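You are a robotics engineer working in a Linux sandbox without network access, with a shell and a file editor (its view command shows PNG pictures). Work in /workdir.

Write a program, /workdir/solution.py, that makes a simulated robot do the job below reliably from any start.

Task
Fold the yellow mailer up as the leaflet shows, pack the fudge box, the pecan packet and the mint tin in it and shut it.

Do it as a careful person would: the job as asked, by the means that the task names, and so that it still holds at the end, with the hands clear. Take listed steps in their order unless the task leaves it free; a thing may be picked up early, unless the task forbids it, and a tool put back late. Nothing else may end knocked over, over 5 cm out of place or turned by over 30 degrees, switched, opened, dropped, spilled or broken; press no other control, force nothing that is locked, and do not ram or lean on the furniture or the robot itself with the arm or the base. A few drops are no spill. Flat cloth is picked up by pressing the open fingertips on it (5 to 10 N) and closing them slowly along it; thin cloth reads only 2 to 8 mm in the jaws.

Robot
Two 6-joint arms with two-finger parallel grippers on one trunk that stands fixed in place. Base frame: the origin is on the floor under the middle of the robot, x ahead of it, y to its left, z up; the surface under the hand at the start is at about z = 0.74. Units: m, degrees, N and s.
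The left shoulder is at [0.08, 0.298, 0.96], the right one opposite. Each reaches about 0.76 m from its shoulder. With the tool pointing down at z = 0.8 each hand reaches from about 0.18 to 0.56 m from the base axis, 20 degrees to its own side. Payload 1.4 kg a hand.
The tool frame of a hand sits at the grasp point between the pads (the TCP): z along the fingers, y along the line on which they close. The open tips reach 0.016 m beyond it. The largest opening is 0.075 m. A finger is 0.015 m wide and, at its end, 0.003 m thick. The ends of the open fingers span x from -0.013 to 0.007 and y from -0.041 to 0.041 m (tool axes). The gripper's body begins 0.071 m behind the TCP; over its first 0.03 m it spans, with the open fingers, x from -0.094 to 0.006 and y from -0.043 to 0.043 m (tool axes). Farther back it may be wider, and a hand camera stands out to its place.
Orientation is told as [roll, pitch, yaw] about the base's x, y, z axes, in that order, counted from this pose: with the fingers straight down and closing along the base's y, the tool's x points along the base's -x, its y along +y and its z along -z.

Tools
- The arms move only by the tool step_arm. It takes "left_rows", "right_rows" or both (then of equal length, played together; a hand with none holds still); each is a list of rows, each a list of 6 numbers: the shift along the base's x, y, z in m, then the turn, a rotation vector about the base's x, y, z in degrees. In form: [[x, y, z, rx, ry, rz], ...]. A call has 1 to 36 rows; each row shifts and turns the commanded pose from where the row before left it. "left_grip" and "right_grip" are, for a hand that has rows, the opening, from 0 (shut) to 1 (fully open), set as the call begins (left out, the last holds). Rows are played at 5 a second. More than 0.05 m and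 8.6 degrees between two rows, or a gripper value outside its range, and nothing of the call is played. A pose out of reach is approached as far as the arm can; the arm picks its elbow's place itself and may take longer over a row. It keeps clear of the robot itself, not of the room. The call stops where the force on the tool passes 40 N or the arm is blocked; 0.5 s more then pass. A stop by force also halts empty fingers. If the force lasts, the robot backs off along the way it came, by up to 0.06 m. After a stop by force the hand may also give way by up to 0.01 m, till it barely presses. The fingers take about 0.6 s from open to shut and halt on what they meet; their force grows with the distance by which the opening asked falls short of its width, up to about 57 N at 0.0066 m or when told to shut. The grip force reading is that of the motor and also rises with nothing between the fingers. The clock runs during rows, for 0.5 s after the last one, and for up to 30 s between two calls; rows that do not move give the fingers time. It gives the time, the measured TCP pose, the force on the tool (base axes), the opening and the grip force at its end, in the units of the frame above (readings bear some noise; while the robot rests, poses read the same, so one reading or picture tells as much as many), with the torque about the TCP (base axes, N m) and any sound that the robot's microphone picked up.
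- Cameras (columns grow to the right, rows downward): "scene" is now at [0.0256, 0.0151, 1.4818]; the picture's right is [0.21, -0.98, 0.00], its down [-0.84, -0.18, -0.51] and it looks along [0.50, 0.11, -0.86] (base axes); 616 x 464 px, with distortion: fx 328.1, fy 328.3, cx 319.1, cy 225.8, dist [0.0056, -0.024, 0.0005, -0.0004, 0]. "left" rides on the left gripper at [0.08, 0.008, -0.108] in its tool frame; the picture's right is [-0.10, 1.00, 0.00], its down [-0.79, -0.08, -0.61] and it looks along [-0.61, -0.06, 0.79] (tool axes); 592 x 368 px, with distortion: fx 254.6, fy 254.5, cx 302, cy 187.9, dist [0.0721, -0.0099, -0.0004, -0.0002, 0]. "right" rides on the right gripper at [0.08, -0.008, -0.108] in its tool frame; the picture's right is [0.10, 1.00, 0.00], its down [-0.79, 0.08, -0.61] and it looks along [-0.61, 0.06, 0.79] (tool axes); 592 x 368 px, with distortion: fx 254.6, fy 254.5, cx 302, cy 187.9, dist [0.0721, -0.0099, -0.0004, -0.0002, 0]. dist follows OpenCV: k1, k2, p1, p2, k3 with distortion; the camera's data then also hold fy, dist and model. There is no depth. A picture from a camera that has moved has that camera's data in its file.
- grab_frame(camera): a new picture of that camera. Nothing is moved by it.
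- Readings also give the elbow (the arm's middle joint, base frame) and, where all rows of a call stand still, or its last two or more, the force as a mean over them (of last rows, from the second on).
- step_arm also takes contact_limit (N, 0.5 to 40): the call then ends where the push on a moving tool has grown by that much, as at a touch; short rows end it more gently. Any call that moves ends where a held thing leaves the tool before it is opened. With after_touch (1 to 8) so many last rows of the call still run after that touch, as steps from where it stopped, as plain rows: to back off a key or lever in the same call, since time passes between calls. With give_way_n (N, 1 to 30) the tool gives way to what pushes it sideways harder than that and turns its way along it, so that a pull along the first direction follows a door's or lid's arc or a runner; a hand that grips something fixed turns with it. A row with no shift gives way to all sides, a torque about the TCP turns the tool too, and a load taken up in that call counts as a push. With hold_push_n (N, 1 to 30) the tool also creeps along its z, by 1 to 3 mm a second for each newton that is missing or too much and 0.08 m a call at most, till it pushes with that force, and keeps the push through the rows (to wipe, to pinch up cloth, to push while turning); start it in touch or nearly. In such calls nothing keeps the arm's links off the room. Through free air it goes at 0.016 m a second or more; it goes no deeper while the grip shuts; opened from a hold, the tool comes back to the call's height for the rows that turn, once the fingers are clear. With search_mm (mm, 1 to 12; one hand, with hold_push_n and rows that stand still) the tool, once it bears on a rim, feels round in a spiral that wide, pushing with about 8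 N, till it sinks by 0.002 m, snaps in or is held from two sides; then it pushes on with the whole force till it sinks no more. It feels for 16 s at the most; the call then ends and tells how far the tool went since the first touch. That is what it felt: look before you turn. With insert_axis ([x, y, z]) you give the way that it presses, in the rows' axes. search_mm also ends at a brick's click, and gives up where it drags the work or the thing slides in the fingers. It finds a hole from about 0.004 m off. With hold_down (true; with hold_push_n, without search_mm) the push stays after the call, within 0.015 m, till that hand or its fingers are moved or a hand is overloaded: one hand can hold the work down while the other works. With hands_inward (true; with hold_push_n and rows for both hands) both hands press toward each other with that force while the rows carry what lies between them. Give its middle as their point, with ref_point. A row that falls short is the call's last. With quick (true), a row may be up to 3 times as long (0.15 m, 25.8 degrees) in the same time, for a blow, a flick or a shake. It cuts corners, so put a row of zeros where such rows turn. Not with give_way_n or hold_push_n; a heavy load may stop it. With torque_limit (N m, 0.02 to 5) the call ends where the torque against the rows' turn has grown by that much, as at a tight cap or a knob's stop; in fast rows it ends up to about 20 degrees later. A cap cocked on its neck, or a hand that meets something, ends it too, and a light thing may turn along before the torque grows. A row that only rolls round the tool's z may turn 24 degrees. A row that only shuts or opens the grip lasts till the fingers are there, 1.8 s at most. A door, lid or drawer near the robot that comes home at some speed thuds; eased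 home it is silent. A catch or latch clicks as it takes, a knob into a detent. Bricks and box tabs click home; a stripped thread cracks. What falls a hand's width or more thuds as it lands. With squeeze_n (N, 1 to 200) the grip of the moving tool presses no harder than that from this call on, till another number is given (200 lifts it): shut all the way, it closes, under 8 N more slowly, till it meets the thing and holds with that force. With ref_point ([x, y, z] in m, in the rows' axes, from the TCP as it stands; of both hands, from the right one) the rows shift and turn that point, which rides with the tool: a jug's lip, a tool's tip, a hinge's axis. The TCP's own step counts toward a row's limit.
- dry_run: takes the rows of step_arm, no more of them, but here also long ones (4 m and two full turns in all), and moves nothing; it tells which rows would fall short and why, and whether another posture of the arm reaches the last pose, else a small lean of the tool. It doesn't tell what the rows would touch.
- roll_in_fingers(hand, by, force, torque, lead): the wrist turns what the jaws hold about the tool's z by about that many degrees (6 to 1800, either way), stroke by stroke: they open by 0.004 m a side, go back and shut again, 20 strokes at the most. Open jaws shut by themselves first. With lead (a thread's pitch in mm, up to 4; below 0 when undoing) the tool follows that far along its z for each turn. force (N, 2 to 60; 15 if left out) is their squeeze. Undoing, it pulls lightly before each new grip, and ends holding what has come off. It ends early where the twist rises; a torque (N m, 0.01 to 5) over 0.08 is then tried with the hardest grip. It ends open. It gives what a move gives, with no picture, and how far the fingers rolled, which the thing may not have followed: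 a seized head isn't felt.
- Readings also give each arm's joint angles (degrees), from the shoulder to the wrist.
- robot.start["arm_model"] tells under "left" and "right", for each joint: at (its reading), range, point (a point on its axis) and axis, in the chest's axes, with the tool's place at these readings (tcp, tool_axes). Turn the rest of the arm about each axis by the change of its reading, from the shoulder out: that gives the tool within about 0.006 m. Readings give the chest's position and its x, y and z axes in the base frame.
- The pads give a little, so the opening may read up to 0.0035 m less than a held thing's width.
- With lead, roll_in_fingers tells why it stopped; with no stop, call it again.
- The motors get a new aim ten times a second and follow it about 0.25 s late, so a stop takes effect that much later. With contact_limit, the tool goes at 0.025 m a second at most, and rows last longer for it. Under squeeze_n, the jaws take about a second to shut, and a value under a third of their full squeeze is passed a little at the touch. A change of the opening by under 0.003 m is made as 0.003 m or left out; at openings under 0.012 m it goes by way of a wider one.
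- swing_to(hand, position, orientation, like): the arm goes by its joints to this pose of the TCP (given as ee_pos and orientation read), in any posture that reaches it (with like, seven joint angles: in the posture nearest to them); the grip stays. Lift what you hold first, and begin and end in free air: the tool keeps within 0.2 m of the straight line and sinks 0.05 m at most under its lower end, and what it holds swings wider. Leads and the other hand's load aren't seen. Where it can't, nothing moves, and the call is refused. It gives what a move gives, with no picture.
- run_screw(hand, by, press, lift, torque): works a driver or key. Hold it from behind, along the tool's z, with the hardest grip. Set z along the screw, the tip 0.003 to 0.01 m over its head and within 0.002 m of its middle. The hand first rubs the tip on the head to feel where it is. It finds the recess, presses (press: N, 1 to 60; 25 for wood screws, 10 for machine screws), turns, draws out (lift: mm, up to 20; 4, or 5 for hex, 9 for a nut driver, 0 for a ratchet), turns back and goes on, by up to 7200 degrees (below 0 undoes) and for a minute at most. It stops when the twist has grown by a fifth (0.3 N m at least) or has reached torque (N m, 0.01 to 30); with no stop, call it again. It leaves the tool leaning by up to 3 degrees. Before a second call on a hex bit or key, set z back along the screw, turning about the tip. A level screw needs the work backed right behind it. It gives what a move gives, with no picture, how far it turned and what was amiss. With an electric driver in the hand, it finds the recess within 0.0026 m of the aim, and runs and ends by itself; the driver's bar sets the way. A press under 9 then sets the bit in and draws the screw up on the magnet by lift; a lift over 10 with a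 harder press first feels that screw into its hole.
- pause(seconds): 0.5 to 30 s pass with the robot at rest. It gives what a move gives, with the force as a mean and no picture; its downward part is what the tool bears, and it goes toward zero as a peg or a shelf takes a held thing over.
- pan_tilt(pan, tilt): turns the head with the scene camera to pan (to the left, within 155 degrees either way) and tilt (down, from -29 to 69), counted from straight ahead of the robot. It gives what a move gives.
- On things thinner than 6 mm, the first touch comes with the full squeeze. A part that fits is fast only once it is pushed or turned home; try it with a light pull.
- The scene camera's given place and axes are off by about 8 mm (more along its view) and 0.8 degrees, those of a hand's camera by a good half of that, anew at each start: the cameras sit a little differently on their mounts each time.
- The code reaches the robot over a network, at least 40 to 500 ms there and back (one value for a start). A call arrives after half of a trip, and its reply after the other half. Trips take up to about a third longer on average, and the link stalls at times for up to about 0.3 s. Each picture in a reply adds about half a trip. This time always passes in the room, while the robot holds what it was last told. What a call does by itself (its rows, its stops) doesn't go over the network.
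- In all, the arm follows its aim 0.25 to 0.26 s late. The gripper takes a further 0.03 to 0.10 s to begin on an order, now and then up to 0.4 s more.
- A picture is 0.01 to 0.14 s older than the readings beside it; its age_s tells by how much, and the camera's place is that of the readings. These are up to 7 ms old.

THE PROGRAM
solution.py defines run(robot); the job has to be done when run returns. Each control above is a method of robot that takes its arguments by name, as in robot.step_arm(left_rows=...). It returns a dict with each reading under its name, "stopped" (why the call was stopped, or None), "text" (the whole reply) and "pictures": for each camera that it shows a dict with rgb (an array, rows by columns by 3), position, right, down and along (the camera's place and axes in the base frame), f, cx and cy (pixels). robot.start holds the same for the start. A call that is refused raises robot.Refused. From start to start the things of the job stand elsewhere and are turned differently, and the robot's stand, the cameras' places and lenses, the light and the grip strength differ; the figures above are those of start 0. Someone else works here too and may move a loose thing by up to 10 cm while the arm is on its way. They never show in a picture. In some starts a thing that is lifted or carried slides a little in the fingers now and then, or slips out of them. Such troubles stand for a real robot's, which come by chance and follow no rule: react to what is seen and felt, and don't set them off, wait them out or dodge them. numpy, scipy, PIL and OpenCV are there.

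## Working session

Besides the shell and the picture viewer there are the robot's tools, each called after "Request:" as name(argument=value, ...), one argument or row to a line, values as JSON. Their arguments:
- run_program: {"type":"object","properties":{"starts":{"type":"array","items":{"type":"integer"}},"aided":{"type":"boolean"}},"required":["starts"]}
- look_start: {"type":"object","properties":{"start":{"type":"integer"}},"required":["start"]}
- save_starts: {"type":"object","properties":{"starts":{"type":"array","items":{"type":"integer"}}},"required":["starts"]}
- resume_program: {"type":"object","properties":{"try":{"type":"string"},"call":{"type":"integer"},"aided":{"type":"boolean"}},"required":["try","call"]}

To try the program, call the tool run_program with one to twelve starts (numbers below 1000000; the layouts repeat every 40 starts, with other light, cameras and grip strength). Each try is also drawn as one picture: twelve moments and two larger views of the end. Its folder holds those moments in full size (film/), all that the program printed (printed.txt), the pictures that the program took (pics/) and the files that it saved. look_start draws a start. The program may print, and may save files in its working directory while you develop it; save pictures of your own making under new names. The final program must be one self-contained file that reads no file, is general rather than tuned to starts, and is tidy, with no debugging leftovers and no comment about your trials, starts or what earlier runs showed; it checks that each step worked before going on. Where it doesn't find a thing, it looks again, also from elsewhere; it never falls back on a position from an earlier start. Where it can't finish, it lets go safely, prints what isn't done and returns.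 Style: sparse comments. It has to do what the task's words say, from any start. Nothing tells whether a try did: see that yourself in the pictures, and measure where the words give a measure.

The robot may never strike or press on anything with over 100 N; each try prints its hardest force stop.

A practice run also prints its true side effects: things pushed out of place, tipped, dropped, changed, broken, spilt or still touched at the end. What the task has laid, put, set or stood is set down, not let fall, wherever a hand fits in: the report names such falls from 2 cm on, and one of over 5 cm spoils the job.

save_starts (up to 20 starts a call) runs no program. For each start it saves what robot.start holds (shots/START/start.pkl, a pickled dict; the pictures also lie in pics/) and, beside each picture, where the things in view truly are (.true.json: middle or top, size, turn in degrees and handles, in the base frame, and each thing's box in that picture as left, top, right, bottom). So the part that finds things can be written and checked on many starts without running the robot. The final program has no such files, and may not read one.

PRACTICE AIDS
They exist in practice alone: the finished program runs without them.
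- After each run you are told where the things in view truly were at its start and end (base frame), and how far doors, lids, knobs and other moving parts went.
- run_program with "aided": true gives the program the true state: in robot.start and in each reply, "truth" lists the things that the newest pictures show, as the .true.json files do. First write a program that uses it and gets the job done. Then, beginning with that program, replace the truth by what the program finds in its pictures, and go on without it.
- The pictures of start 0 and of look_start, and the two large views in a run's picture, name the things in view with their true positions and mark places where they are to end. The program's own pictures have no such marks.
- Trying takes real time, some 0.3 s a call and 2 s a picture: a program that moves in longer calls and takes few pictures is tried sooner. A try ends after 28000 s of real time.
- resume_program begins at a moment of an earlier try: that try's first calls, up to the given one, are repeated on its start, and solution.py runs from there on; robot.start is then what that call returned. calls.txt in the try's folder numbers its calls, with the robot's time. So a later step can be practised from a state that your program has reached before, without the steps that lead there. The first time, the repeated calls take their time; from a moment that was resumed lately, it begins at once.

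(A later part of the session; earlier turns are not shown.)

```bash
cd /workdir && sed -n '/^\[572\]/,/^\[621\] see/p' runs/129_start3011/dbg.txt | cut -c1-250 | sed -E 's/ (lfe|rfe|lbe|rbe|lo|ro|lt|rt|li|ri|F|B)=[0-9.]+//g; s/M\[.*t0//'; echo; for r in 129_start3004; do awk '/STEP shut/{f=1} f' runs/$r/dbg.txt | sed -n '/before/,$p'| cut -c1-250 | sed -E 's/ (lfe|rfe|lbe|rbe|lo|ro|lt|rt|li|ri|F|B)=[0-9.]+//g; s/M\[.*t0//'; done; grep -h -A1 " lid [0-9]" runs/12[3-9]*/dbg.txt runs/11[5-8]*/dbg.txt | grep looked | sed -E 's/.* L=([0-9]+).*/\1/' | grep -E '^[0-9]+$' | awk '$1<56' | sort -n | uniq -c | tr '\n' ';'
```

```text
[572] before r[-9 -113 86] e[-3 9 10] F[1 -4 1] w0.0/32  |  L=62 lw=88 rw=88 T=29 
[573] follow [-3  9  9] r[-9 -111 85] e[-3 9 9] F[3 -7 2] w0.0/33  |  L=60 lw=88 rw=88 T=34 
[574] follow [-3 -1  2] r[-9 -99 91] e[-5 6 8] F[3 -8 2] w0.0/34  |  L=50 lw=88 rw=88 T=52 
[575] follow [-3 -3 -2] r[-9 -96 85] e[-7 3 6] F[3 -6 2] w0.0/34  |  L=50 lw=88 rw=88 T=60 
[576] follow [ -2 -11  -4] r[-10 -87 77] e[-9 -7 3] F[1 -4 2] w0.0/34  |  L=48 lw=88 rw=88 T=73 
[577] follow [ -1 -19 -10] r[-11 -78 74] e[-9 -22 -6] F[3 -2 2] w0.0/34  |  L=46 lw=88 rw=88 T=82 
[578] follow [  2 -12  -9] r[-14 -78 73] e[-7 -28 -12] F[2 -1 2] w0.0/33  |  L=46 lw=88 rw=88 T=82 
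[579] follow [ 2 -6 -7] r[-14 -78 71] e[-5 -31 -17] F[1 -1 2] w0.0/33  |  L=46 lw=88 rw=88 T=82 
[580] follow [ 2 -1 -2] r[-14 -77 66] e[-4 -30 -16] F[1 -2 2] w0.0/34  |  L=48 lw=88 rw=88 T=84 
[581] follow [2 4 1] r[-14 -78 65] e[-3 -26 -14] F[2 -4 0] w0.0/33  |  L=49 lw=88 rw=88 T=84 
[582] follow [2 7 3] r[-14 -75 66] e[-2 -20 -12] F[0 -3 -1] w0.0/33  |  L=47 lw=88 rw=88 T=88 
[583] follow [0 3 3] r[-12 -67 69] e[-2 -19 -10] F[1 -3 -2] w0.0/33  |  L=43 lw=88 rw=88 T=94 
[584] follow [-1  2  1] r[-11 -61 71] e[-3 -18 -9] F[2 -6 0] w0.0/33  |  L=40 lw=88 rw=88 T=100 
[585] follow [-2 -1  0] r[-10 -53 73] e[-4 -19 -10] F[2 -5 1] w0.0/33  |  L=37 lw=88 rw=88 T=106 
[591] 1059s lid 32.27110602593897 53.99059776292655 [-3.15  0.51  0.  ] 1.9437325244569195 0.9338709677419355
[591] looked  |  L=30 lw=86 rw=85 
[594] before r[20 -18 181] e[-2 2 1] F[-2 2 0] w53.9/0  |  L=30 lw=86 rw=85 T=57 
[595] follow [-2  0  0] r[20 -18 175] e[-2 0 0] F[-1 1 1] w53.9/0  |  L=30 lw=86 rw=85 T=60 
[596] follow [-1 -2  0] r[19 -17 167] e[-2 -2 0] F[1 0 3] w53.9/0  |  L=30 lw=86 rw=85 T=68 
[597] follow [-1 -2 -2] r[19 -17 163] e[-3 -3 -2] F[1 -1 2] w53.9/0  |  L=31 lw=86 rw=86 T=74 
[598] follow [-1 -6 -5] r[19 -15 155] e[-3 -9 -6] F[0 -1 3] w53.9/0  |  L=31 lw=86 rw=86 T=85 
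[599] follow [ 1 -7 -6] r[17 -17 146] e[-2 -14 -11] F[1 0 3] w53.9/0  |  L=32 lw=86 rw=86 T=95 
[600] follow [ 2 -6 -4] r[16 -18 134] e[-1 -18 -13] F[0 1 4] w53.9/0  |  L=32 lw=86 rw=86 T=105 
[601] follow [ 3 -8 -8] r[15 -15 128] e[1 -24 -19] F[1 0 4] w54.2/1  |  L=32 lw=86 rw=86 T=112 
[602] follow [ 3 -6 -7] r[15 -13 125] e[4 -28 -25] F[1 0 5] w54.2/1  |  L=32 lw=86 rw=86 T=116 
[603] follow [ 2 -6 -4] r[16 -9 119] e[5 -31 -26] F[0 -1 4] w54.8/4  |  L=32 lw=86 rw=86 T=118 
[604] follow [ 2 -3 -2] r[16 -7 115] e[6 -33 -28] F[0 0 5] w54.5/3  |  L=32 lw=86 rw=86 T=120 
[605] follow [ 3 -8 -7] r[15 -3 108] e[9 -38 -34] F[1 1 7] w54.8/3  |  L=32 lw=86 rw=86 T=120 
[606] follow [  3 -13  -9] r[15 0 104] e[11 -43 -39] F[0 1 7] w54.8/3  |  L=32 lw=86 rw=86 T=120 
[607] follow [  3 -16 -11] r[15 1 102] e[13 -46 -41] F[-1 0 7] w54.5/3  |  L=32 lw=86 rw=86 T=119 
  <608>  stopped in row 1 (right hand): the arm was blocked; the commanded pose is now the measured one
[609] 1081s TROUBLE shut stopped in row 1 (right hand): the arm was blocked; the commanded pose is now the measured one tuck_flap>follow>move>play
[621] see q0.83 err(-0.4,0.9,0.3) moved 6/7 L~28 T~46 |  

[466] before r[-9 -107 95] e[-3 3 4] F[1 -1 1] w0.0/45  |  L=63 lw=88 rw=88 T=20 
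[467] follow [-2  5  4] r[-10 -106 93] e[-2 5 4] F[2 -5 2] w0.0/45  |  L=63 lw=88 rw=88 T=22 
[468] follow [-3  3  4] r[-9 -103 92] e[-4 6 7] F[3 -7 2] w0.0/44  |  L=60 lw=88 rw=88 T=32 
[469] follow [-3  3  3] r[-9 -102 85] e[-6 9 9] F[3 -8 2] w0.0/44  |  L=59 lw=88 rw=88 T=40 
[470] follow [-3  2  3] r[-9 -100 77] e[-8 9 12] F[3 -9 1] w0.0/44  |  L=59 lw=88 rw=88 T=49 
[471] follow [ -2 -12  -4] r[-10 -85 76] e[-10 -3 6] F[4 -6 2] w0.0/45  |  L=51 lw=88 rw=88 T=69 
[472] follow [  0 -22 -13] r[-12 -74 77] e[-9 -22 -6] F[2 -3 2] w0.0/45  |  L=47 lw=88 rw=88 T=81 
[473] follow [  3 -15 -13] r[-15 -75 77] e[-6 -30 -15] F[2 -2 3] w0.0/44  |  L=47 lw=88 rw=88 T=78 
[474] follow [ 3 -7 -7] r[-15 -77 71] e[-4 -32 -18] F[0 -2 2] w0.0/45  |  L=50 lw=88 rw=88 T=77 
[475] follow [ 3  1 -1] r[-15 -79 65] e[-2 -29 -17] F[0 -2 2] w0.0/44  |  L=53 lw=88 rw=88 T=76 
[476] follow [3 5 2] r[-15 -79 65] e[0 -24 -15] F[1 -3 0] w0.0/44  |  L=53 lw=88 rw=88 T=77 
[477] follow [0 7 5] r[-12 -75 64] e[-1 -19 -10] F[1 -5 -1] w0.0/44  |  L=52 lw=88 rw=88 T=81 
[478] follow [0 5 2] r[-12 -69 70] e[-1 -16 -10] F[0 -3 -1] w0.0/44  |  L=47 lw=88 rw=88 T=88 
[479] follow [ 0 -1  0] r[-12 -58 72] e[-1 -19 -10] F[2 -5 2] w0.0/45  |  L=42 lw=88 rw=88 T=98 
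[480] follow [-1  1  1] r[-11 -55 72] e[-2 -17 -9] F[1 -4 1] w0.0/45  |  L=41 lw=88 rw=88 T=102 
[486] 867s lid 35.18505669446572 51.2235685087614 [-0.9  -1.08  0.  ] 0.9126484941250368 0.9527280299875052
[486] looked  |  L=34 lw=87 rw=87 T=53 
[489] before r[21 -22 178] e[-3 2 1] F[-1 0 1] w53.8/0  |  L=34 lw=87 rw=87 T=53 
[490] follow [-3 -1 -2] r[21 -21 174] e[-3 -1 -2] F[0 0 1] w53.8/0  |  L=34 lw=87 rw=87 T=53 
[491] follow [-1 -1  1] r[19 -22 163] e[-3 -2 0] F[1 0 2] w53.8/0  |  L=38 lw=88 rw=88 T=56 
[492] follow [ 0 -1  0] r[18 -22 157] e[-3 -3 0] F[0 0 2] w53.8/0  |  L=39 lw=88 rw=88 T=61 
[493] follow [-1  1  1] r[19 -26 146] e[-4 -2 1] F[-1 -1 2] w53.8/0  |  L=43 lw=88 rw=88 T=66 
[494] follow [-1  1 -1] r[19 -26 139] e[-4 -1 0] F[1 -1 3] w53.8/1  |  L=45 lw=88 rw=88 T=72 
[495] follow [-2  0  1] r[20 -25 128] e[-6 -1 1] F[1 -2 3] w53.8/1  |  L=49 lw=88 rw=88 T=81 
[496] follow [-1  1  2] r[19 -25 118] e[-7 0 3] F[2 -2 3] w53.8/1  |  L=52 lw=88 rw=88 T=87 
[497] follow [-1  3  4] r[19 -22 114] e[-7 2 6] F[2 -5 1] w53.8/1  |  L=54 lw=88 rw=88 T=93 
[498] follow [0 4 3] r[18 -19 112] e[-7 6 8] F[2 -5 1] w53.8/2  |  L=54 lw=88 rw=88 T=98 
[499] follow [-1  4  3] r[19 -14 110] e[-8 9 10] F[1 -6 1] w54.1/1  |  L=54 lw=88 rw=88 T=106 
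[500] follow [-1  2 -1] r[19 -13 103] e[-8 9 8] F[1 -4 2] w53.8/1  |  L=57 lw=88 rw=88 T=112 
[501] follow [0 0 1] r[18 -13 93] e[-9 9 10] F[1 -3 2] w53.8/2  |  L=62 lw=88 rw=88 T=114 
[502] follow [-1  0  4] r[19 -15 87] e[-9 9 13] F[0 -3 2] w53.8/2  |  L=66 lw=89 rw=89 T=112 
[503] follow [-1 -2  4] r[19 -17 84] e[-10 8 16] F[-1 0 1] w54.1/2  |  L=67 lw=89 rw=89 T=109 
[504] follow [-2 -3  1] r[20 -19 84] e[-11 5 16] F[0 -3 4] w54.1/3  |  L=69 lw=89 rw=89 T=105 
[505] follow [-1 -5  2] r[19 -22 80] e[-12 0 17] F[0 1 2] w53.8/1  |  L=77 lw=89 rw=89 T=101 
[511] 894s lid 76.50410800503072 91.40786610746046 [ 6.59 -8.17  0.  ] 1.7549152812278805 0.9632049786075457
[511] looked  |  L=77 lw=89 rw=89 T=101 
[514] shut l[33 97 2] e[-3 2 1] F[0 0 15] w0.0/43 r[-3 -38 63] e[-9 4 7] F[3 -3 14] w0.0/45  |  L=92 lw=89 rw=89 T=88 
[520] 915s lid 84.42596307424029 82.83074055440325 [5.73 2.87 0.  ] 0.1889169602798404 0.9690919722663103
[520] looked  |  L=92 lw=89 rw=89 T=88 
[522] 922s END 12:48:07 13:02:06
      1 21;      4 22;      1 23;      1 25;      1 29;      2 30;      5 31;      4 32;      3 33;     13 34;      5 35;      4 36;
```

```bash
cd /workdir && ls && wc -l core.py see.py sight.py steps.py pack.py job.py && cat pack.py
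```

```text
__pycache__
bak
build.py
core.py
dbg.py
dev.py
dev2.py
ed.py
fake.py
final.py
full.py
geo.py
job.py
kin.py
last.sh
lidlog.sh
lk.sh
locklog.sh
model.py
mont.py
old
pack.py
pics
runs
see.py
shots
sight.py
solution.py
start0
steps.py
tmp
vis0.py
  298 core.py
  332 see.py
  176 sight.py
  661 steps.py
  203 pack.py
  239 job.py
 1909 total
from steps import *

LEAN = 33


def grasp(middle, yaw, lean):
    """The grip across an item whose underside has this middle; the hand leans along it, toward yaw."""
    along = slope(0, yaw)
    return middle + (.006 + .0065 * abs(sin(lean))) * Z - .005 * sin(lean) * along, hand_axes(Z * cos(lean) + along * sin(lean), along)


class Packer(Folder):
    def views(self):
        yield self.look('scene')
        for (x, y, z, pitch), hand in product(((.24, .42, .9, 15), (.26, .2, .92, 15), (.45, .36, .98, -15)), HANDS):
            self.hover(hand, np.array([x, -SIGN[hand] * y, z]), turn(Y, pitch) @ DOWN, 0, 0)
            view = self.look(hand)
            self.away(hand)
            yield view

    def loose(self, view, name):
        """The middle of the item's underside and its turn, if the view shows it on the table outside the box."""
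        _, middle, yaw = find_item(view, name, (.47, 0), (340, 620), range(0, 180, 12), 3)
        fits = {other: find_item(view, other, middle, 6, yaw + np.arange(-10, 11, 2), 1) for other in ITEMS}
        self.seen_item(name, *fits[name])
        outside = (abs((middle - self.t) @ self.R)[:2] > (.1, .06)).any()
        if outside and fits[name][0] >= max(1.15, *[fit[0] for fit in fits.values()]):
            return fits[name][1:]

    def spot(self, *names):
        found = dict.fromkeys(names)
        for view in self.views():
            found = {name: place or self.loose(view, name) for name, place in found.items()}
            if all(found.values()):
                self.items.update(found)
                return
        raise Trouble(f'the {next(name for name in names if not found[name])} is not in sight')

    def grasp_room(self, hand, middle, yaw, lean):
        tip, R = grasp(middle, yaw, lean)
        return self.arm[hand].margin([(tip, R), (tip + .035 * Z, R), (tip - .06 * R[:, 2] + .02 * Z, R)])

    def gap(self, name, place):
        return min([np.linalg.norm(middle - place) for other, (middle, _) in self.items.items() if other != name], default=1)

    def plan_grasp(self, name, leans):
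        middle, yaw = self.items[name]
        if self.gap(name, middle) < .085:
            return None
        hands = HANDS if middle[1] > 0 else HANDS[::-1]
        for need in (10, 8 if LEAN in leans else 3):
            for hand in hands[:1 + (abs(middle[1]) < .1)]:
                for lean in leans:
                    room, best = max((self.grasp_room(hand, middle, a, lean), a) for a in (yaw, yaw + 180))
                    if room > need and (name, lean) not in self.shunned:
                        return hand, best, lean

    def pick(self, name, hand, yaw, lean):
        middle = self.items[name][0]
        tip, R = grasp(middle, yaw, lean)
        self.hover(hand, tip, R, .075, .02 * Z - .06 * R[:, 2])
        self.move(hand, (None,))
        score, middle, yaw = find_item(self.look(hand), name, middle, 20, yaw + np.arange(-24, 25, 2), 1, colours=WIDE_REDNESS)
        self.seen_item(name, score, middle, yaw)
        if score < 1:
            raise Moved(f'the {name} is not where it was')
        tip, R = grasp(middle, yaw, lean)
        self.follow(hand, [(tip - gap * R[:, 2], R, 0 * Z) for gap in (.04, .03, .022, 0)])
        self.move(hand, (None,), grip=0, squeeze_n=15, hold=6)
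        self.say('grip', hand)
        self.check_load(hand, name)
        self.loaded = True
        self.move(hand, (tip + .032 * Z,), step=.02)

    def check_load(self, hand, name):
        if abs(self.width(hand) - MM * ITEMS[name][1]) > .006:
            raise Trouble(f'the {name} is not in the fingers')

    def set_down(self, hand, name, middle, yaw, lean):
        tip, R = grasp(middle, yaw, lean)
        self.move(hand, (tip + .01 * Z, R), (tip - .002 * Z,), (None, None, -2 * Z), step=.01, hold=1)
        self.say('set', hand)
        self.check_load(hand, name)
        if self.tip(hand)[2] > tip[2] + .009:
            return False
        self.loaded = False
        self.move(hand, (tip, R, 0 * Z), grip=(ITEMS[name][1] + 16) / 75, squeeze_n=200, hold=3)
        return True

    def clearance(self, middle):
        """How far a place is to the side of the room that the mailer needs where it lies and where it is turned."""
        if self.angles['front'] > 25:
            return min(np.linalg.norm(middle[:2] - box) for box in (self.t[:2], STATION)) - .25
        blank = self.t + self.outline() @ self.R.T
        return min(np.linalg.norm(middle[:2] - (.38, 0)) - .36, np.linalg.norm((blank - middle)[:, :2], axis=1).min() - .09, abs(middle[1]) - .24)

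    def berth(self, name, hand, lean):
        """A free place at that hand's side, where it can set the item down now and take it for packing later."""
        places = [np.array([x, -SIGN[hand] * y, TABLE]) for x in np.arange(self.edge + .06, min(self.foot[:, 0].min() - .07, .55), .02) for y in np.arange(.26, .47, .02)]
        places = [p for p in places if self.gap(name, p) > .105]
        places.sort(key=lambda p: np.linalg.norm(p - self.items[name][0]) - 8 * min(self.clearance(p), .02))
        for later, now in ((14, 12), (14, 4), (8, 3)):
            for place in places:
                for yaw in 180 + SIGN[hand] * np.array([20, 45]):
                    if self.grasp_room(hand, place, yaw, LEAN) > later and self.grasp_room(hand, place, yaw, lean) > now:
                        return place, yaw
        raise Trouble(f'there is no room for the {name}')

    def rake(self, name):
        """Draws an item that no hand can grip toward where one can, clear of the others."""
        middle = self.items[name][0]
        goal = np.array([self.inland(.4), np.copysign(.3, middle[1]), TABLE])
        ways = [length * slope(0, heading) for length in (.05, .08, .11) for heading in range(0, 360, 20)]
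        way = min(ways, key=lambda way: np.linalg.norm(middle + way - goal) - 2 * sum(min(self.gap(name, middle + way * u), .105) for u in (.5, 1)))
        self.draw(middle + MM * ITEMS[name][2] * Z, way)

    def park(self, name):
        for _ in range(4):
            plan = self.plan_grasp(name, (0, 12, 24, -15, -30))
            if plan:
                break
            self.rake(name)
            self.shunned.clear()
            self.spot(name)
        else:
            raise Trouble(f'the {name} is out of reach')
        hand, _, lean = plan
        place, yaw = self.berth(name, hand, lean)
        try:
            self.pick(name, *plan)
        except OutOfReach:
            self.shunned.add((name, lean))
            raise
        self.play({hand: self.glide(hand, *grasp(place + .032 * Z, yaw, lean))})
        if not self.set_down(hand, name, place, yaw, lean):
            raise Trouble(f'the {name} does not come down')
        self.lift(hand, .08 * Z)
        self.away(hand)
        self.items[name] = place, yaw

    def clear_table(self):
        self.locate()
        self.spot(*ITEMS)
        for name in sorted(ITEMS, key=lambda name: self.clearance(self.items[name][0])):
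            middle = self.items[name][0]
            if self.clearance(middle) < -.01 and self.clearance(self.berth(name, LEFT if middle[1] > 0 else RIGHT, 0)[0]) > self.clearance(middle) + .02:
                self.park(name)
                self.locate()

    def packed(self, name, floor):
        view = self.look('scene')
        fit = find_item(view, name, self.t, (26, 60), range(0, 180, 10), 2, TABLE + MM * floor, WIDE_REDNESS)
        self.seen_item(name, *fit)
        centre = view.grid(self.point(LEFT, 0, 8, 0), 15, 3, TABLE + MM * (floor + ITEMS[name][2]))[1]
        if fit[0] < .2 or (view.sample(view.share, centre) < .42).mean() < .25:
            return False
        return floor < 10 or not any(self.loose(other, name) for other in ([view] if fit[0] > 1.1 else self.views()))

    def make_ready(self, name):
        """Sees to it that the item lies where it can be taken with the lean that the box needs."""
        self.spot(name)
        off = self.items[name][0] - self.t
        if np.linalg.norm(off) < .19:
            hand = RIGHT if off[1] > 0 else LEFT
            self.hold_side(hand)
            self.slide(hand, -SIGN[hand] * .12)
        if not self.plan_grasp(name, [LEAN]) or self.clearance(self.items[name][0]) < 0:
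            self.park(name)
            self.locate()
            self.spot(name)

    def lay_in(self, name, floor):
        plan = self.plan_grasp(name, [LEAN])
        if not plan:
            raise Trouble(f'the {name} does not lie as it should')
        hand, aim = plan[0], (105 - ITEMS[name][0]) / 4
        self.pick(name, *plan)
        self.locate()

        def at(x, y, z):
            return grasp(self.point(hand, x, y, z), self.yaw() - 90, LEAN)
        self.play({hand: self.glide(hand, *at(240, -20, 32))})
        self.move(hand, at(170, -20, 38), at(150, -20, 82), at(20, -20, 82), at(0, -5, 82))
        for y in (aim, aim + 8, aim - 8):
            self.move(hand, (*at(0, y, 78), 0 * Z), step=.01, hold=1)
            self.say('over', hand)
            if self.set_down(hand, name, self.point(hand, 0, 13, floor), self.yaw() - 90, LEAN):
                break
        else:
            raise Trouble(f'the {name} does not come down')
        self.move(hand, at(0, 0, floor + 30), at(0, -20, 90), at(160, -30, 110), step=.025)
        self.away(hand)

    def pack(self, name, floor):
        """Lays an item into the box, on what lies there, with its underside so many mm above the table."""
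        if not self.packed(name, floor):
            self.make_ready(name)
            self.centre()
            self.lay_in(name, floor)
            self.locate()
            if not self.packed(name, floor):
                raise Trouble(f'the {name} is not in the box')
        del self.items[name]
```

```bash
cd /workdir && cat job.py
```

```text
from pack import *


def wing_grip(hand, bent, lid, lean=54):
    s = SIGN[hand]
    R, t = fold({'back': 89, 'lid': lid, hand + ' wing': bent})[hand + ' wing']
    return MM * (t + R @ [120 * s, 186, 0]), hand_axes(R @ (s * X * cos(lean) + Y * sin(lean)), -R @ Y), R[:, 2]


def outside(panel, x, depth, lid, flap=0):
    """A point on the outer face of the lid or its flap, so far from the crease, and the way into that face."""
    R, t = fold({'back': 89, 'lid': lid, 'flap': flap})[panel]
    return MM * (t + R @ [x, PANELS[panel][1][1] + depth, -2.5]), R[:, 2]


class Job(Packer):
    def __init__(self, robot):
        super().__init__(robot)
        self.holder, self.items, self.shunned, self.left_to_do = None, {}, set(), []

    def both(self, ways, hold=0, step=.03, **options):
        self.play({h: self.trace(h, way, step) for h, way in ways.items()}, hold, **options)

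    def leave_wing(self, hand, width):
        self.move(hand, (None, None, 0 * Z), grip=width / .075, hold=3)
        tip, R = self.arm[hand].place()
        tip = tip - .035 * R[:, 2]
        self.move(hand, (tip,), (tip + self.vector(hand, .06, .005, .01),), (self.point(hand, 200, -50, 150), self.axes(hand, 45, -50)), step=.02)

    def fold_wings(self):
        """Folds both wings in, brings the lid down till they are in the box, and creases it."""
        def wing(hand, bent, lid):
            tip, R, inward = wing_grip(hand, bent, lid)
            if hand == LEFT and bent > 55:
                R = turn(unit(np.cross(inward, -R[:, 2])), (bent - 55) * .68) @ R
                tip = tip + .0085 * unit(R[:, 1] * (R[:, 1] @ inward))
            return *self.placed((tip, R)), self.R @ inward * bent * .03 - 1.5 * Z

        def on_lid(lid, push):
            tip, inward = outside('flap', -20, 22, lid)
            return *self.placed((tip, hand_axes(slope(55, 180), -X))), push * self.R @ inward
        self.centre()
        start = [*[self.angles[h + ' wing'] for h in HANDS], self.angles['lid']]
        grips = {h: wing(h, start[k], start[2])[:2] for k, h in enumerate(HANDS)}
        self.approach(lambda: {h: self.swing(h, tip, R, -.06 * R[:, 2]) for h, (tip, R) in grips.items()}, left_grip=.5, right_grip=.5)
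        self.both({h: [grips[h]] for h in HANDS}, 1, .012)
        self.both({h: [(None,)] for h in HANDS}, 4, left_grip=0, right_grip=0, squeeze_n=200)
        self.say('pinched', *HANDS)
        for hand in HANDS:
            self.check_hold(hand, hand + ' wing')
        self.doubts.update({'left wing': 30, 'right wing': 30, 'lid': 20})
        for stages, options in (([start, (54, 54, 0)], {}), ([(56, 56, 0), (97, 93, 0)], {'left_grip': .02 / .075}), ([(97, 93, 0), (97, 93, 42)], {})):
            self.both({h: [wing(h, stage[k], stage[2]) for stage in between(stages, (5, 5, 3))] for k, h in enumerate(HANDS)}, 1, **options)
            self.say('folded', *HANDS)
        self.press(RIGHT, 1.5)
        self.leave_wing(LEFT, .03)
        tip, R, inward = on_lid(40, 1)
        self.move(LEFT, (self.point(LEFT, 170, 0, 200), R), (tip - .025 * inward,), grip=0)
        self.move(LEFT, on_lid(40, 0), on_lid(43, 1), step=.008, hold=1)
        self.say('on', *HANDS)
        self.leave_wing(RIGHT, .018)
        self.move(LEFT, *[on_lid(lid, lid / 50) for lid in range(48, 89, 5)], on_lid(88, 2.5), hold=2)
        self.say('down', LEFT)
        self.move(LEFT, *[on_lid(lid, 0) for lid in range(83, 30, -7)], (self.point(LEFT, 150, 0, 200),))
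        self.expect('lid', 62, 5)
        for hand in HANDS:
            self.expect(hand + ' wing', 88, 30)
        self.away()
        self.locate()
        self.say('wings')
        for hand in HANDS:
            if self.angles[hand + ' wing'] < 55:
                raise Trouble(f'the {hand} wing is not in the box')
            self.expect(hand + ' wing', 88)

    def brace(self):
        """Plants the left fingertips on the table behind the box, as a stop for it."""
        tip, R = self.placed((MM * np.array([30, 87, 3]), hand_axes(slope(50, 182), -X)))
        self.hover(LEFT, tip, R, 0, self.vector(LEFT, .035, .015, .095))
        self.move(LEFT, (tip + self.vector(LEFT, -.006, .012, .022), R), (tip + self.vector(LEFT, -.006, -.005, .02),), step=.015)
        self.move(LEFT, (tip,), *[(None, None, -push * Z) for push in range(1, 6)], (None, None, -12 * Z), step=.004, hold=1)
        self.say('planted', LEFT)
        self.move(LEFT, (None, None, self.vector(LEFT, 0, -2, -15)), hold=1)
        self.holder = LEFT

    def see_lid(self):
        """Finds the angles of the lid and its flap from the side."""
        tip, R = vantage(self.point(RIGHT, 40, -20, 70), self.vector(RIGHT, *slope(70, 0)), self.vector(RIGHT, 1, 0, 0), .14)
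        corner = self.point(RIGHT, 135, -130, 170)
        self.play({RIGHT: self.glide(RIGHT, corner, R)})
        self.move(RIGHT, (tip,), grip=1, hold=1)
        self.settle(RIGHT)
        view = self.look(RIGHT)
        self.move(RIGHT, (corner,))
        view.hide_hand(view.tip, view.tool, self.width(RIGHT))
        evidence, box = view.evidence(), Shape(view, self.t, self.yaw(), self.angles)
        fits = [box.changed(angles={'lid': lid, 'flap': flap}).slid(evidence, 16) for lid in range(24, 93, 4) for flap in range(0, 111, 10)]
        shape = max(fits, key=lambda fit: fit[0])[1]
        shape = shape.fitted(shape.angles, {'lid': 3, 'flap': 6})
        share = shape.score(evidence) / (evidence[cv2.dilate(shape.mask(), np.ones((61, 61))) > 0] > 0).sum()
        self.note('lid', shape.angles['lid'], shape.angles['flap'], self.R.T @ (shape.t - self.t) * 1000, shape.yaw - self.yaw(), share)
        self.say('looked')
        for panel in ('lid', 'flap'):
            self.expect(panel, shape.angles[panel], 15)
        if share < .65 or apart(shape, self.t, self.yaw()) > 35:
            raise Moved('the box has moved')
        self.t = self.t + self.R[:, 1] * ((shape.t - self.t) @ self.R[:, 1])
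        return self.angles['lid'], self.angles['flap']

    def in_front(self, y, z, push=0, down=0):
        return self.point(RIGHT, -12, y, z), self.axes(RIGHT, 47, -44, (-1, -.5, 0)), self.vector(RIGHT, 0, push, -down)

    def on_flap(self, lid, flap, push=0):
        """The right fingertips on the flap's outer face, pushing into it."""
        _, y, z = outside('flap', 0, 43, lid, flap)[0] / MM
        return self.in_front(y + 3 * cos(lid + flap), z + 1, -push * cos(lid + flap), push * sin(lid + flap))

    def bend_flap(self):
        """Bends the flat flap by pressing it down over the front wall."""
        lid = self.angles['lid']
        self.hover(RIGHT, *self.on_flap(lid, -15)[:2], 0, .03 * Z)
        self.move(RIGHT, *[self.on_flap(*stage) for stage in between([(lid, -15, 0), (lid, 0, 1), (86, 0, 1.5), (86, 20, 3.5), (84, 60, 5.5)], (4, 7, 2))], hold=1)
        self.say('bent', *HANDS)
        self.move(RIGHT, self.in_front(-110, 75), self.in_front(-135, 100), step=.015)
        self.expect('lid', 68)
        self.expect('flap', 21)

    def crease_flap(self):
        """Catches the flap's edge on the back of the fingers and pushes it well in, which leaves it bent by half and the lid high."""
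        _, y, z = outside('flap', 0, 58, self.angles['lid'], self.angles['flap'])[0] / MM
        z -= 24
        self.hover(RIGHT, *self.in_front(y - 26, z)[:2], 0, self.vector(RIGHT, .02, -.01, .05))
        self.move(RIGHT, self.in_front(y - 26, z), self.in_front(y - 8, z), step=.015)
        self.say('before', RIGHT)
        stages = between([(y - 8, z, 0), (y - 4, z - 3, 3), (max(y, -100), 64, 6), (-78, 64, 6), (-64, 72, 5), (-54, 73, 5)], (7, 10, 3))
        self.follow(RIGHT, [self.in_front(*stage) for stage in stages])
        self.move(RIGHT, self.in_front(-73, 92, 3), self.in_front(-85, 116), self.in_front(-120, 125), step=.008)

    def astride(self, y, z, push=0, down=0, roll=21):
        """Open jaws over the flap's crease, placed by the fingertip that is in front."""
        across = np.array([0, cos(roll), sin(roll)])
        R = hand_axes(self.R @ (np.cross(X, across) * cos(32) + X * sin(32)), self.R @ X)
        return self.point(RIGHT, *([18, y + 1, z + 4] + 27 * across)), R, self.vector(RIGHT, 0, push, -down)

    def tuck_flap(self):
        """One finger pushes the bent flap in over the front wall while the other brings the lid down."""
        def on_face(lid, flap, push=0, depth=44):
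            return self.astride(*outside('flap', 0, depth, lid, flap)[0][1:] / MM, push, push / 2)
        lid, flap = self.angles['lid'], self.angles['flap']
        self.hover(RIGHT, *on_face(lid, flap - 25)[:2], .054, self.vector(RIGHT, .01, -.01, .03))
        self.move(RIGHT, on_face(lid, flap - 25), on_face(lid, flap - 8), step=.01)
        self.say('before', RIGHT)
        stages = between([(lid, flap - 8, 0, 44), (lid + 2, flap + 15, 1, 43), (50, 92, 3, 38), (51, 116, 3.5, 36)], (4, 10, 5, 5))
        inside = (-37, 88, 3.5, 2), (-39, 81, 3.5, 2.5), (-41, 77, 3.5, 3.5), (-45, 75, 3, 6), (-50, 74, 2, 8, 15), (-55, 74, 1, 8, 8)
        self.follow(RIGHT, [*[on_face(*stage) for stage in stages], *[self.astride(*stage) for stage in inside]])
        self.move(RIGHT, *[(self.tip(RIGHT) + self.vector(RIGHT, *shift), None, 0 * Z) for shift in ((.018, -.012, .01), (.06, -.035, .085))])

    def press_lid(self):
        at = self.in_front
        self.hover(RIGHT, *at(-28, 135)[:2], 0, 0)
        self.move(RIGHT, at(-30, 100, 0, 2), at(-34, 70, 0, 5), at(-34, 70, 0, 12), step=.008, hold=3)
        self.say('shut', *HANDS)
        down = self.tip(RIGHT)[2] < TABLE + .071
        self.lift(RIGHT, .01 * Z, .07 * Z)
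        return down

    def shut(self):
        self.brace()
        down = False
        for _ in range(12):
            lid, flap = self.see_lid()
            if down and lid > 80 and flap > 45:
                break
            step = self.press_lid if flap > (62 if lid > 76 else 80) else self.bend_flap if flap < 10 else self.tuck_flap if flap > 40 and lid < 61 else self.crease_flap
            down = step()
        else:
            raise Trouble('the flap does not go in')
        self.lift(LEFT, self.vector(LEFT, .03, .01, .1))
        self.holder = None
        self.away()

    def recover(self):
        """Sets down what a hand still carries and takes the hands away, the one that holds the mailer last."""
        low = [hand for hand in sorted(HANDS, key=lambda hand: hand == self.holder) if self.tip(hand)[2] < .97]
        loaded, self.loaded, self.holder = self.loaded, False, None
        for hand in low:
            if loaded and self.width(hand) > .038 and self.reply[hand + '_gripper_force'] > 5:
                self.arm[hand].q = self.arm[hand].joints(self.reply)
                with suppress(Trouble):
                    self.move(hand, ([*self.tip(hand)[:2], TABLE + .008], None, 0 * Z), step=.005, contact_limit=8)
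            self.withdraw(hand)
            with suppress(Trouble):
                self.away(hand)
        for _ in range(2):
            with suppress(Trouble):
                return self.away()

    def insist(self, step, *args, tries=8):
        for attempt in range(tries):
            try:
                if attempt and step != self.survey:
                    self.locate()
                self.note('STEP', step.__name__, *args)
                return step(*args)
            except Trouble as trouble:
                self.note('TROUBLE', step.__name__, trouble, self.where())
                if attempt == tries - 1 or isinstance(trouble, Hopeless):
                    raise
                self.recover()

    def work(self):
        floors = 2 * HALF + np.cumsum([0] + [size[2] for size in ITEMS.values()])
        self.left_to_do = [
            ('find the mailer', self.survey),
            ('make room for it', self.clear_table),
            *[(f'raise the {wall} wall', self.raise_wall, wall) for wall in ('front', 'back')],
            *[(f'fold the {side} ears in', self.fold_ears, side) for side in HANDS],
            ('lock the left side', self.fold_left_side),
            ('lock the right side', self.fold_right_side),
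            ('bring the box within reach', self.centre),
            *[(f'pack the {name}', self.pack, name, floor) for name, floor in zip(ITEMS, floors)],
            ('fold the wings in', self.fold_wings),
            ('tuck the flap in and shut the lid', self.shut)]
        self.call('pan_tilt', pan=0, tilt=60)
        while self.left_to_do:
            self.insist(*self.left_to_do[0][1:])
            del self.left_to_do[0]


def run(robot):
    job = Job(robot)
    try:
        job.work()
    except Exception as trouble:
        with suppress(Trouble, robot.Refused):
            job.recover()
        print(f'Stopped: {trouble}. Not done: ' + ', '.join(step[0] for step in job.left_to_do) + '.')
    else:
        print('The mailer is folded, packed and shut.')
```

```bash
cd /workdir && cat core.py
```

```text
import re
from contextlib import suppress
from copy import copy
from itertools import product

import cv2
import numpy as np
from scipy.spatial.transform import Rotation

LEFT, RIGHT = 'left', 'right'
HANDS = (LEFT, RIGHT)
OTHER = {LEFT: RIGHT, RIGHT: LEFT}
SIGN = {LEFT: -1, RIGHT: 1}
X, Y, Z = np.eye(3)
DOWN = np.diag([-1., 1., -1.])
TIP = np.array([-.002, 0, .016])
JOINTS = [0, 1, 3, 4, 5, 6]
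FRICTION = np.radians([.28, 1.05, .82, .7, .7, .75])
STIFFNESS = np.array([80, 80, 80, 10, 10, 10.])
MOST_GIVE = np.radians(8)


class Trouble(Exception):
    pass


class OutOfReach(Trouble):
    pass


class Moved(Trouble):
    pass


class Hopeless(Trouble):
    pass


def cos(deg):
    return np.cos(np.radians(deg))


def sin(deg):
    return np.sin(np.radians(deg))


def wrap(deg, period=360):
    return (deg + period / 2) % period - period / 2


def unit(v):
    return np.asarray(v, float) / np.linalg.norm(v)


def rotation(v):
    return cv2.Rodrigues(np.asarray(v, float))[0]


def turn(axis, deg):
    return rotation(np.radians(deg) * np.asarray(axis, float))


def rotvec(R):
    v = np.array([R[2, 1] - R[1, 2], R[0, 2] - R[2, 0], R[1, 0] - R[0, 1]]) / 2
    s = np.linalg.norm(v)
    return v if s < 1e-9 else v * np.arctan2(s, (np.trace(R) - 1) / 2) / s


class Chain:
    """An arm's kinematics; error holds its joints' offsets and the shift and turn of its shoulder."""

    def __init__(self, start, name, error=np.zeros(12)):
        model = start['arm_model'][name]
        chest = np.array(start['chest axes']).T
        C, shoulder = rotation(error[9:]) @ chest, np.array(model['point'][0])
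        origin = start['chest position'] + chest @ shoulder + error[6:9]
        self.q0 = np.radians(np.array(model['at'])[JOINTS]) - error[:6]
        self.low, self.high = np.radians(np.array(model['range'])[JOINTS]).T
        self.points = (np.array(model['point'])[JOINTS] - shoulder) @ C.T + origin
        self.axes = [unit(C @ a) for a in np.array(model['axis'])[JOINTS]]
        self.R0 = Rotation.from_matrix(C @ np.array(model['tool_axes']).T).as_matrix()
        self.tip0 = C @ (model['tcp'] - shoulder) + origin + self.R0 @ TIP

    def forward(self, q):
        R, t, axes, points = np.eye(3), np.zeros(3), [], []
        for axis, point, angle in zip(self.axes, self.points, q - self.q0):
            axes.append(R @ axis)
            points.append(R @ point + t)
            R = R @ rotation(axis * angle)
            t = points[-1] - R @ point
        tip = R @ self.tip0 + t
        return tip, R @ self.R0, np.array(axes), np.cross(axes, tip - points)

    def solve(self, tip, R, q, slack=0., weight=.2):
        low, high = self.low - slack, self.high + slack
        for _ in range(40):
            p, Rq, axes, levers = self.forward(q)
            error = np.r_[tip - p, weight * rotvec(R @ Rq.T)]
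            J = np.hstack([levers, weight * axes])
            for _ in range(3):
                dq = np.linalg.solve(J @ J.T + 1e-5 * np.eye(6), J @ error)
                stuck = (q <= low) & (dq < 0) | (q >= high) & (dq > 0)
                if not stuck.any():
                    break
                J[stuck] = 0
            if error @ error < 1e-10 or np.abs(dq).max() < 1e-5:
                break
            q = np.clip(q + dq * min(1, .4 / np.abs(dq).max()), low, high)
        return q, np.linalg.norm(error)

    def nearly(self, tip, R, q):
        """A posture that reaches the point, with the hand turned a little otherwise where it has to be."""
        exact, error = self.solve(tip, R, q)
        if error > 5e-4:
            exact, error = self.solve(tip, R, q, -.02, .02)
        if error > .005:
            raise OutOfReach(f'a hand cannot reach {np.round(tip, 3)}')
        return exact


class Arm:
    """One arm as its motors read and as it really stands, and the aim that it was last given."""

    def __init__(self, start, name):
        self.name = name
        self.read = self.real = Chain(start, name)
        self.rest(start)

    def rest(self, reply):
        self.command, self.q, self.drag, self.force = self.pose(reply), self.joints(reply), np.zeros(6), np.zeros(6)

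    def pose(self, reply):
        R = Rotation.from_euler('xyz', reply[self.name + '_orientation'], degrees=True).as_matrix() @ DOWN
        return np.array(reply[self.name + '_ee_pos']), R

    def joints(self, reply):
        p, R = self.pose(reply)
        return self.read.solve(p + R @ TIP, R, np.radians(np.array(reply[self.name + '_joint angles'])[JOINTS]), .1)[0]

    def place(self, q=None):
        return self.real.forward(self.q if q is None else q)[:2]

    def posture(self, tip, R):
        for seed in (self.q, np.radians([0, 40, 80, 40, 90, 0]), np.radians([0, 40, 60, 40, 90 + 40 * SIGN[self.name], 0])):
            q, error = self.real.solve(tip, R, seed)
            if error < 5e-4:
                return q
        raise OutOfReach(f'the {self.name} hand cannot reach {np.round(tip, 3)}')

    def room(self, q):
        """How far a posture is from the joints' ends in degrees, and from the robot's body in like measure."""
        tip, R = self.read.forward(q)[:2]
        wrist, camera, *corners = tip + np.array([(0, 0, -.2), (.083, 0, -.128), (-.094, -.043, -.11), (-.094, .043, -.11)]) @ R.T
        gaps = (max(tip[0] - .21, min(tip[0] - .1, abs(tip[1]) - .17)), max(wrist[0] - .185, abs(wrist[1]) - .45), max(camera[0] - .14, abs(camera[1]) - .42),
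                max(camera[0] - .18, abs(camera[1]) - .2, camera[2] - .865), np.linalg.norm((wrist - self.read.points[0])[:2]) - .175,
                *[max(x - .175, abs(y) - .2, z - .915) for x, y, z in corners])
        return min(np.degrees(np.r_[q - self.real.low, self.real.high - q, q[2] - .4, 1.1 + SIGN[self.name] * q[0]]).min(), 400 * min(gaps))

    def margin(self, poses):
        try:
            q, least = self.posture(*poses[0][:2]), 90
        except OutOfReach:
            return -1
        for pose in poses:
            q, error = self.real.solve(*pose[:2], q)
            least = min(least, self.room(q) if error < 5e-4 else -1)
        return least

    def aim(self, q, drag, force):
        """The TCP command that holds posture q against the joints' friction and pushes with this force."""
        axes, levers = self.real.forward(q)[2:]
        give = np.hstack([levers, axes]) @ force / STIFFNESS
        q = q + FRICTION * drag + give / max(1, np.abs(give).max() / MOST_GIVE)
        tip, R = self.read.forward(np.clip(q, self.read.low + .002, self.read.high - .002))[:2]
        return tip - R @ TIP, R


class Body:
    """Moves the fingertips along waypoints (tip, axes, force); None keeps what was."""

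    def __init__(self, robot):
        self.robot = robot
        self.reply = robot.start
        self.loaded, self.sounds = False, ''
        self.arm = {h: Arm(robot.start, h) for h in HANDS}

    def call(self, name, **args):
        reply = getattr(self.robot, name)(**args)
        self.reply = {**self.reply, **reply}
        self.sounds += ''.join(re.findall('heard:.*', reply['text']))
        return self.reply

    def felt(self, hand):
        arm = self.arm[hand]
        return arm.place(arm.joints(self.reply))

    def tip(self, hand):
        return self.felt(hand)[0]

    def trace(self, hand, waypoints, step):
        arm = self.arm[hand]
        q, (tip, R), force, track = arm.q, arm.place(), arm.force, []
        for waypoint in waypoints:
            goal = [old if new is None else np.array(new, float) for new, old in zip(list(waypoint) + [None] * 2, (tip, R, force))]
            swing, goal[2] = rotvec(goal[1] @ R.T), np.r_[goal[2], 0, 0, 0][:6]
            n = int(max(np.linalg.norm(goal[0] - tip) / step, np.linalg.norm(swing) / .1, np.linalg.norm(goal[2] - force) / 3) - .01) + 1
            for u in np.arange(1, n + 1) / n:
                q = arm.real.nearly(tip + u * (goal[0] - tip), rotation(u * swing) @ R, q)
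                track.append((q, force + u * (goal[2] - force)))
            tip, R, force = goal
        return track

    def move(self, hand, *waypoints, step=.03, hold=0, **options):
        return self.play({hand: self.trace(hand, waypoints, step)}, hold, **{(f'{hand}_grip' if k == 'grip' else k): v for k, v in options.items()})

    def follow(self, hand, waypoints):
        """Leads the fingertips against a resistance: the aim runs ahead by what they have stayed behind."""
        lead = np.zeros(3)
        for tip, R, force in waypoints:
            self.move(hand, (tip + lead, R, force), step=.006)
            self.say('follow '+str(np.round(self.R.T@(tip-self.tip(hand))*1e3).astype(int)), hand)
            lead = np.clip(lead + .7 * (tip - self.tip(hand)), -.03, .03)

    def swing(self, hand, tip, R, shift=0):
        """The way to a pose, or to a place so far from it, by the joints, as a track."""
        arm = self.arm[hand]
        goal = arm.real.nearly(tip + shift, R, arm.posture(tip, R))
        start, R0 = arm.place()
        n = int(max(np.abs(goal - arm.q).max() / .13, np.linalg.norm(tip + shift - start) / .04, np.linalg.norm(rotvec(R @ R0.T)) / .12)) + 1
        return [(arm.q + (goal - arm.q) * k / n, np.zeros(6)) for k in range(1, n + 1)]

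    def glide(self, hand, tip, R):
        """Like a swing, but the fingertips keep to the straight line."""
        arm, track = self.arm[hand], self.swing(hand, tip, R)
        line = np.linspace(arm.place()[0], tip, len(track) + 1)[1:]
        return [(arm.real.nearly(point, arm.place(q)[1], q), force) for point, (q, force) in zip(line, track)]

    def play(self, tracks, hold=0, patience=3, **options):
        """Plays tracks of postures and pushes; tells whether they ran to their end without the touch that was asked for."""
        length = max(map(len, tracks.values())) + hold
        states = {h: [(self.arm[h].q, self.arm[h].drag, self.arm[h].force, self.arm[h].command)] for h in tracks}
        for i in range(length):
            new = {}
            for h, track in tracks.items():
                q, force = track[min(i, len(track) - 1)]
                last = states[h][-1]
                drag = np.clip(last[1] + (q - last[0]) / np.radians(.15), -1, 1)
                p, R = self.arm[h].aim(q, drag, force)
                new[h] = q, drag, force, p - last[3][0], rotvec(R @ last[3][1].T)
            parts = int(max(max(np.linalg.norm(s[3]) / .049, np.linalg.norm(s[4]) / .146) for s in new.values())) + 1
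            for h, (q, drag, force, shift, swing) in new.items():
                for _ in range(parts):
                    p, R = states[h][-1][3]
                    states[h].append((q, drag, force, (p + shift / parts, rotation(swing / parts) @ R)))
        count = len(next(iter(states.values()))) - 1
        for first in range(0, count, 36):
            last = min(first + 36, count)
            for h, track in states.items():
                poses = [s[3] for s in track[first:last + 1]]
                options[h + '_rows'] = [np.r_[b[0] - a[0], np.degrees(rotvec(b[1] @ a[1].T))].tolist() for a, b in zip(poses, poses[1:])]
                arm = self.arm[h]
                arm.q, arm.drag, arm.force, arm.command = track[last]
            text, stopped = map(self.call('step_arm', **options).get, ('text', 'stopped'))
            slipped = re.search(r'row (\d+).*left the tool', text)
            if stopped or slipped:
                self.halted(tracks)
            paused = not self.loaded and slipped or not stopped and re.search(r'row (\d+):[^;]*; short by 0.0(0[0-8])? m and [0-4]\.', text)
            if paused and patience:
                done = min(first + int(paused[1]), count)
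                for h, track in states.items():
                    arm = self.arm[h]
                    arm.q, arm.drag, arm.force, arm.command = *track[done][:3], arm.pose(self.reply) if slipped else track[done][3]
                return self.play({h: [(s[0], s[2]) for s in track[done:]] for h, track in states.items()}, 0, patience - 1, **options)
            if 'out of reach' in text:
                for h in tracks:
                    self.arm[h].rest(self.reply)
                raise OutOfReach('a move fell short')
            if stopped and 'contact_limit' not in options:
                raise Trouble(stopped)
            if stopped:
                return False
        return True

    def halted(self, moving):
        """A stop leaves the aims of both hands where the hands are; one that was holding takes its aim up again."""
        for hand in moving:
            self.arm[hand].rest(self.reply)
        for hand in set(HANDS) - set(moving):
            self.arm[hand].command = self.arm[hand].pose(self.reply)
            if self.arm[hand].force.any():
                self.move(hand, (None,))

    def settle(self, hand):
        """Gives a hand in free air its aim anew, since stops and rows that fall a little short shift it."""
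        p, R = self.arm[hand].command
        with suppress(self.robot.Refused):
            self.call('swing_to', hand=hand, position=p.tolist(), orientation=Rotation.from_matrix(R @ DOWN).as_euler('xyz', degrees=True).tolist(),
                      like=list(self.reply[hand + '_joint angles']))
```

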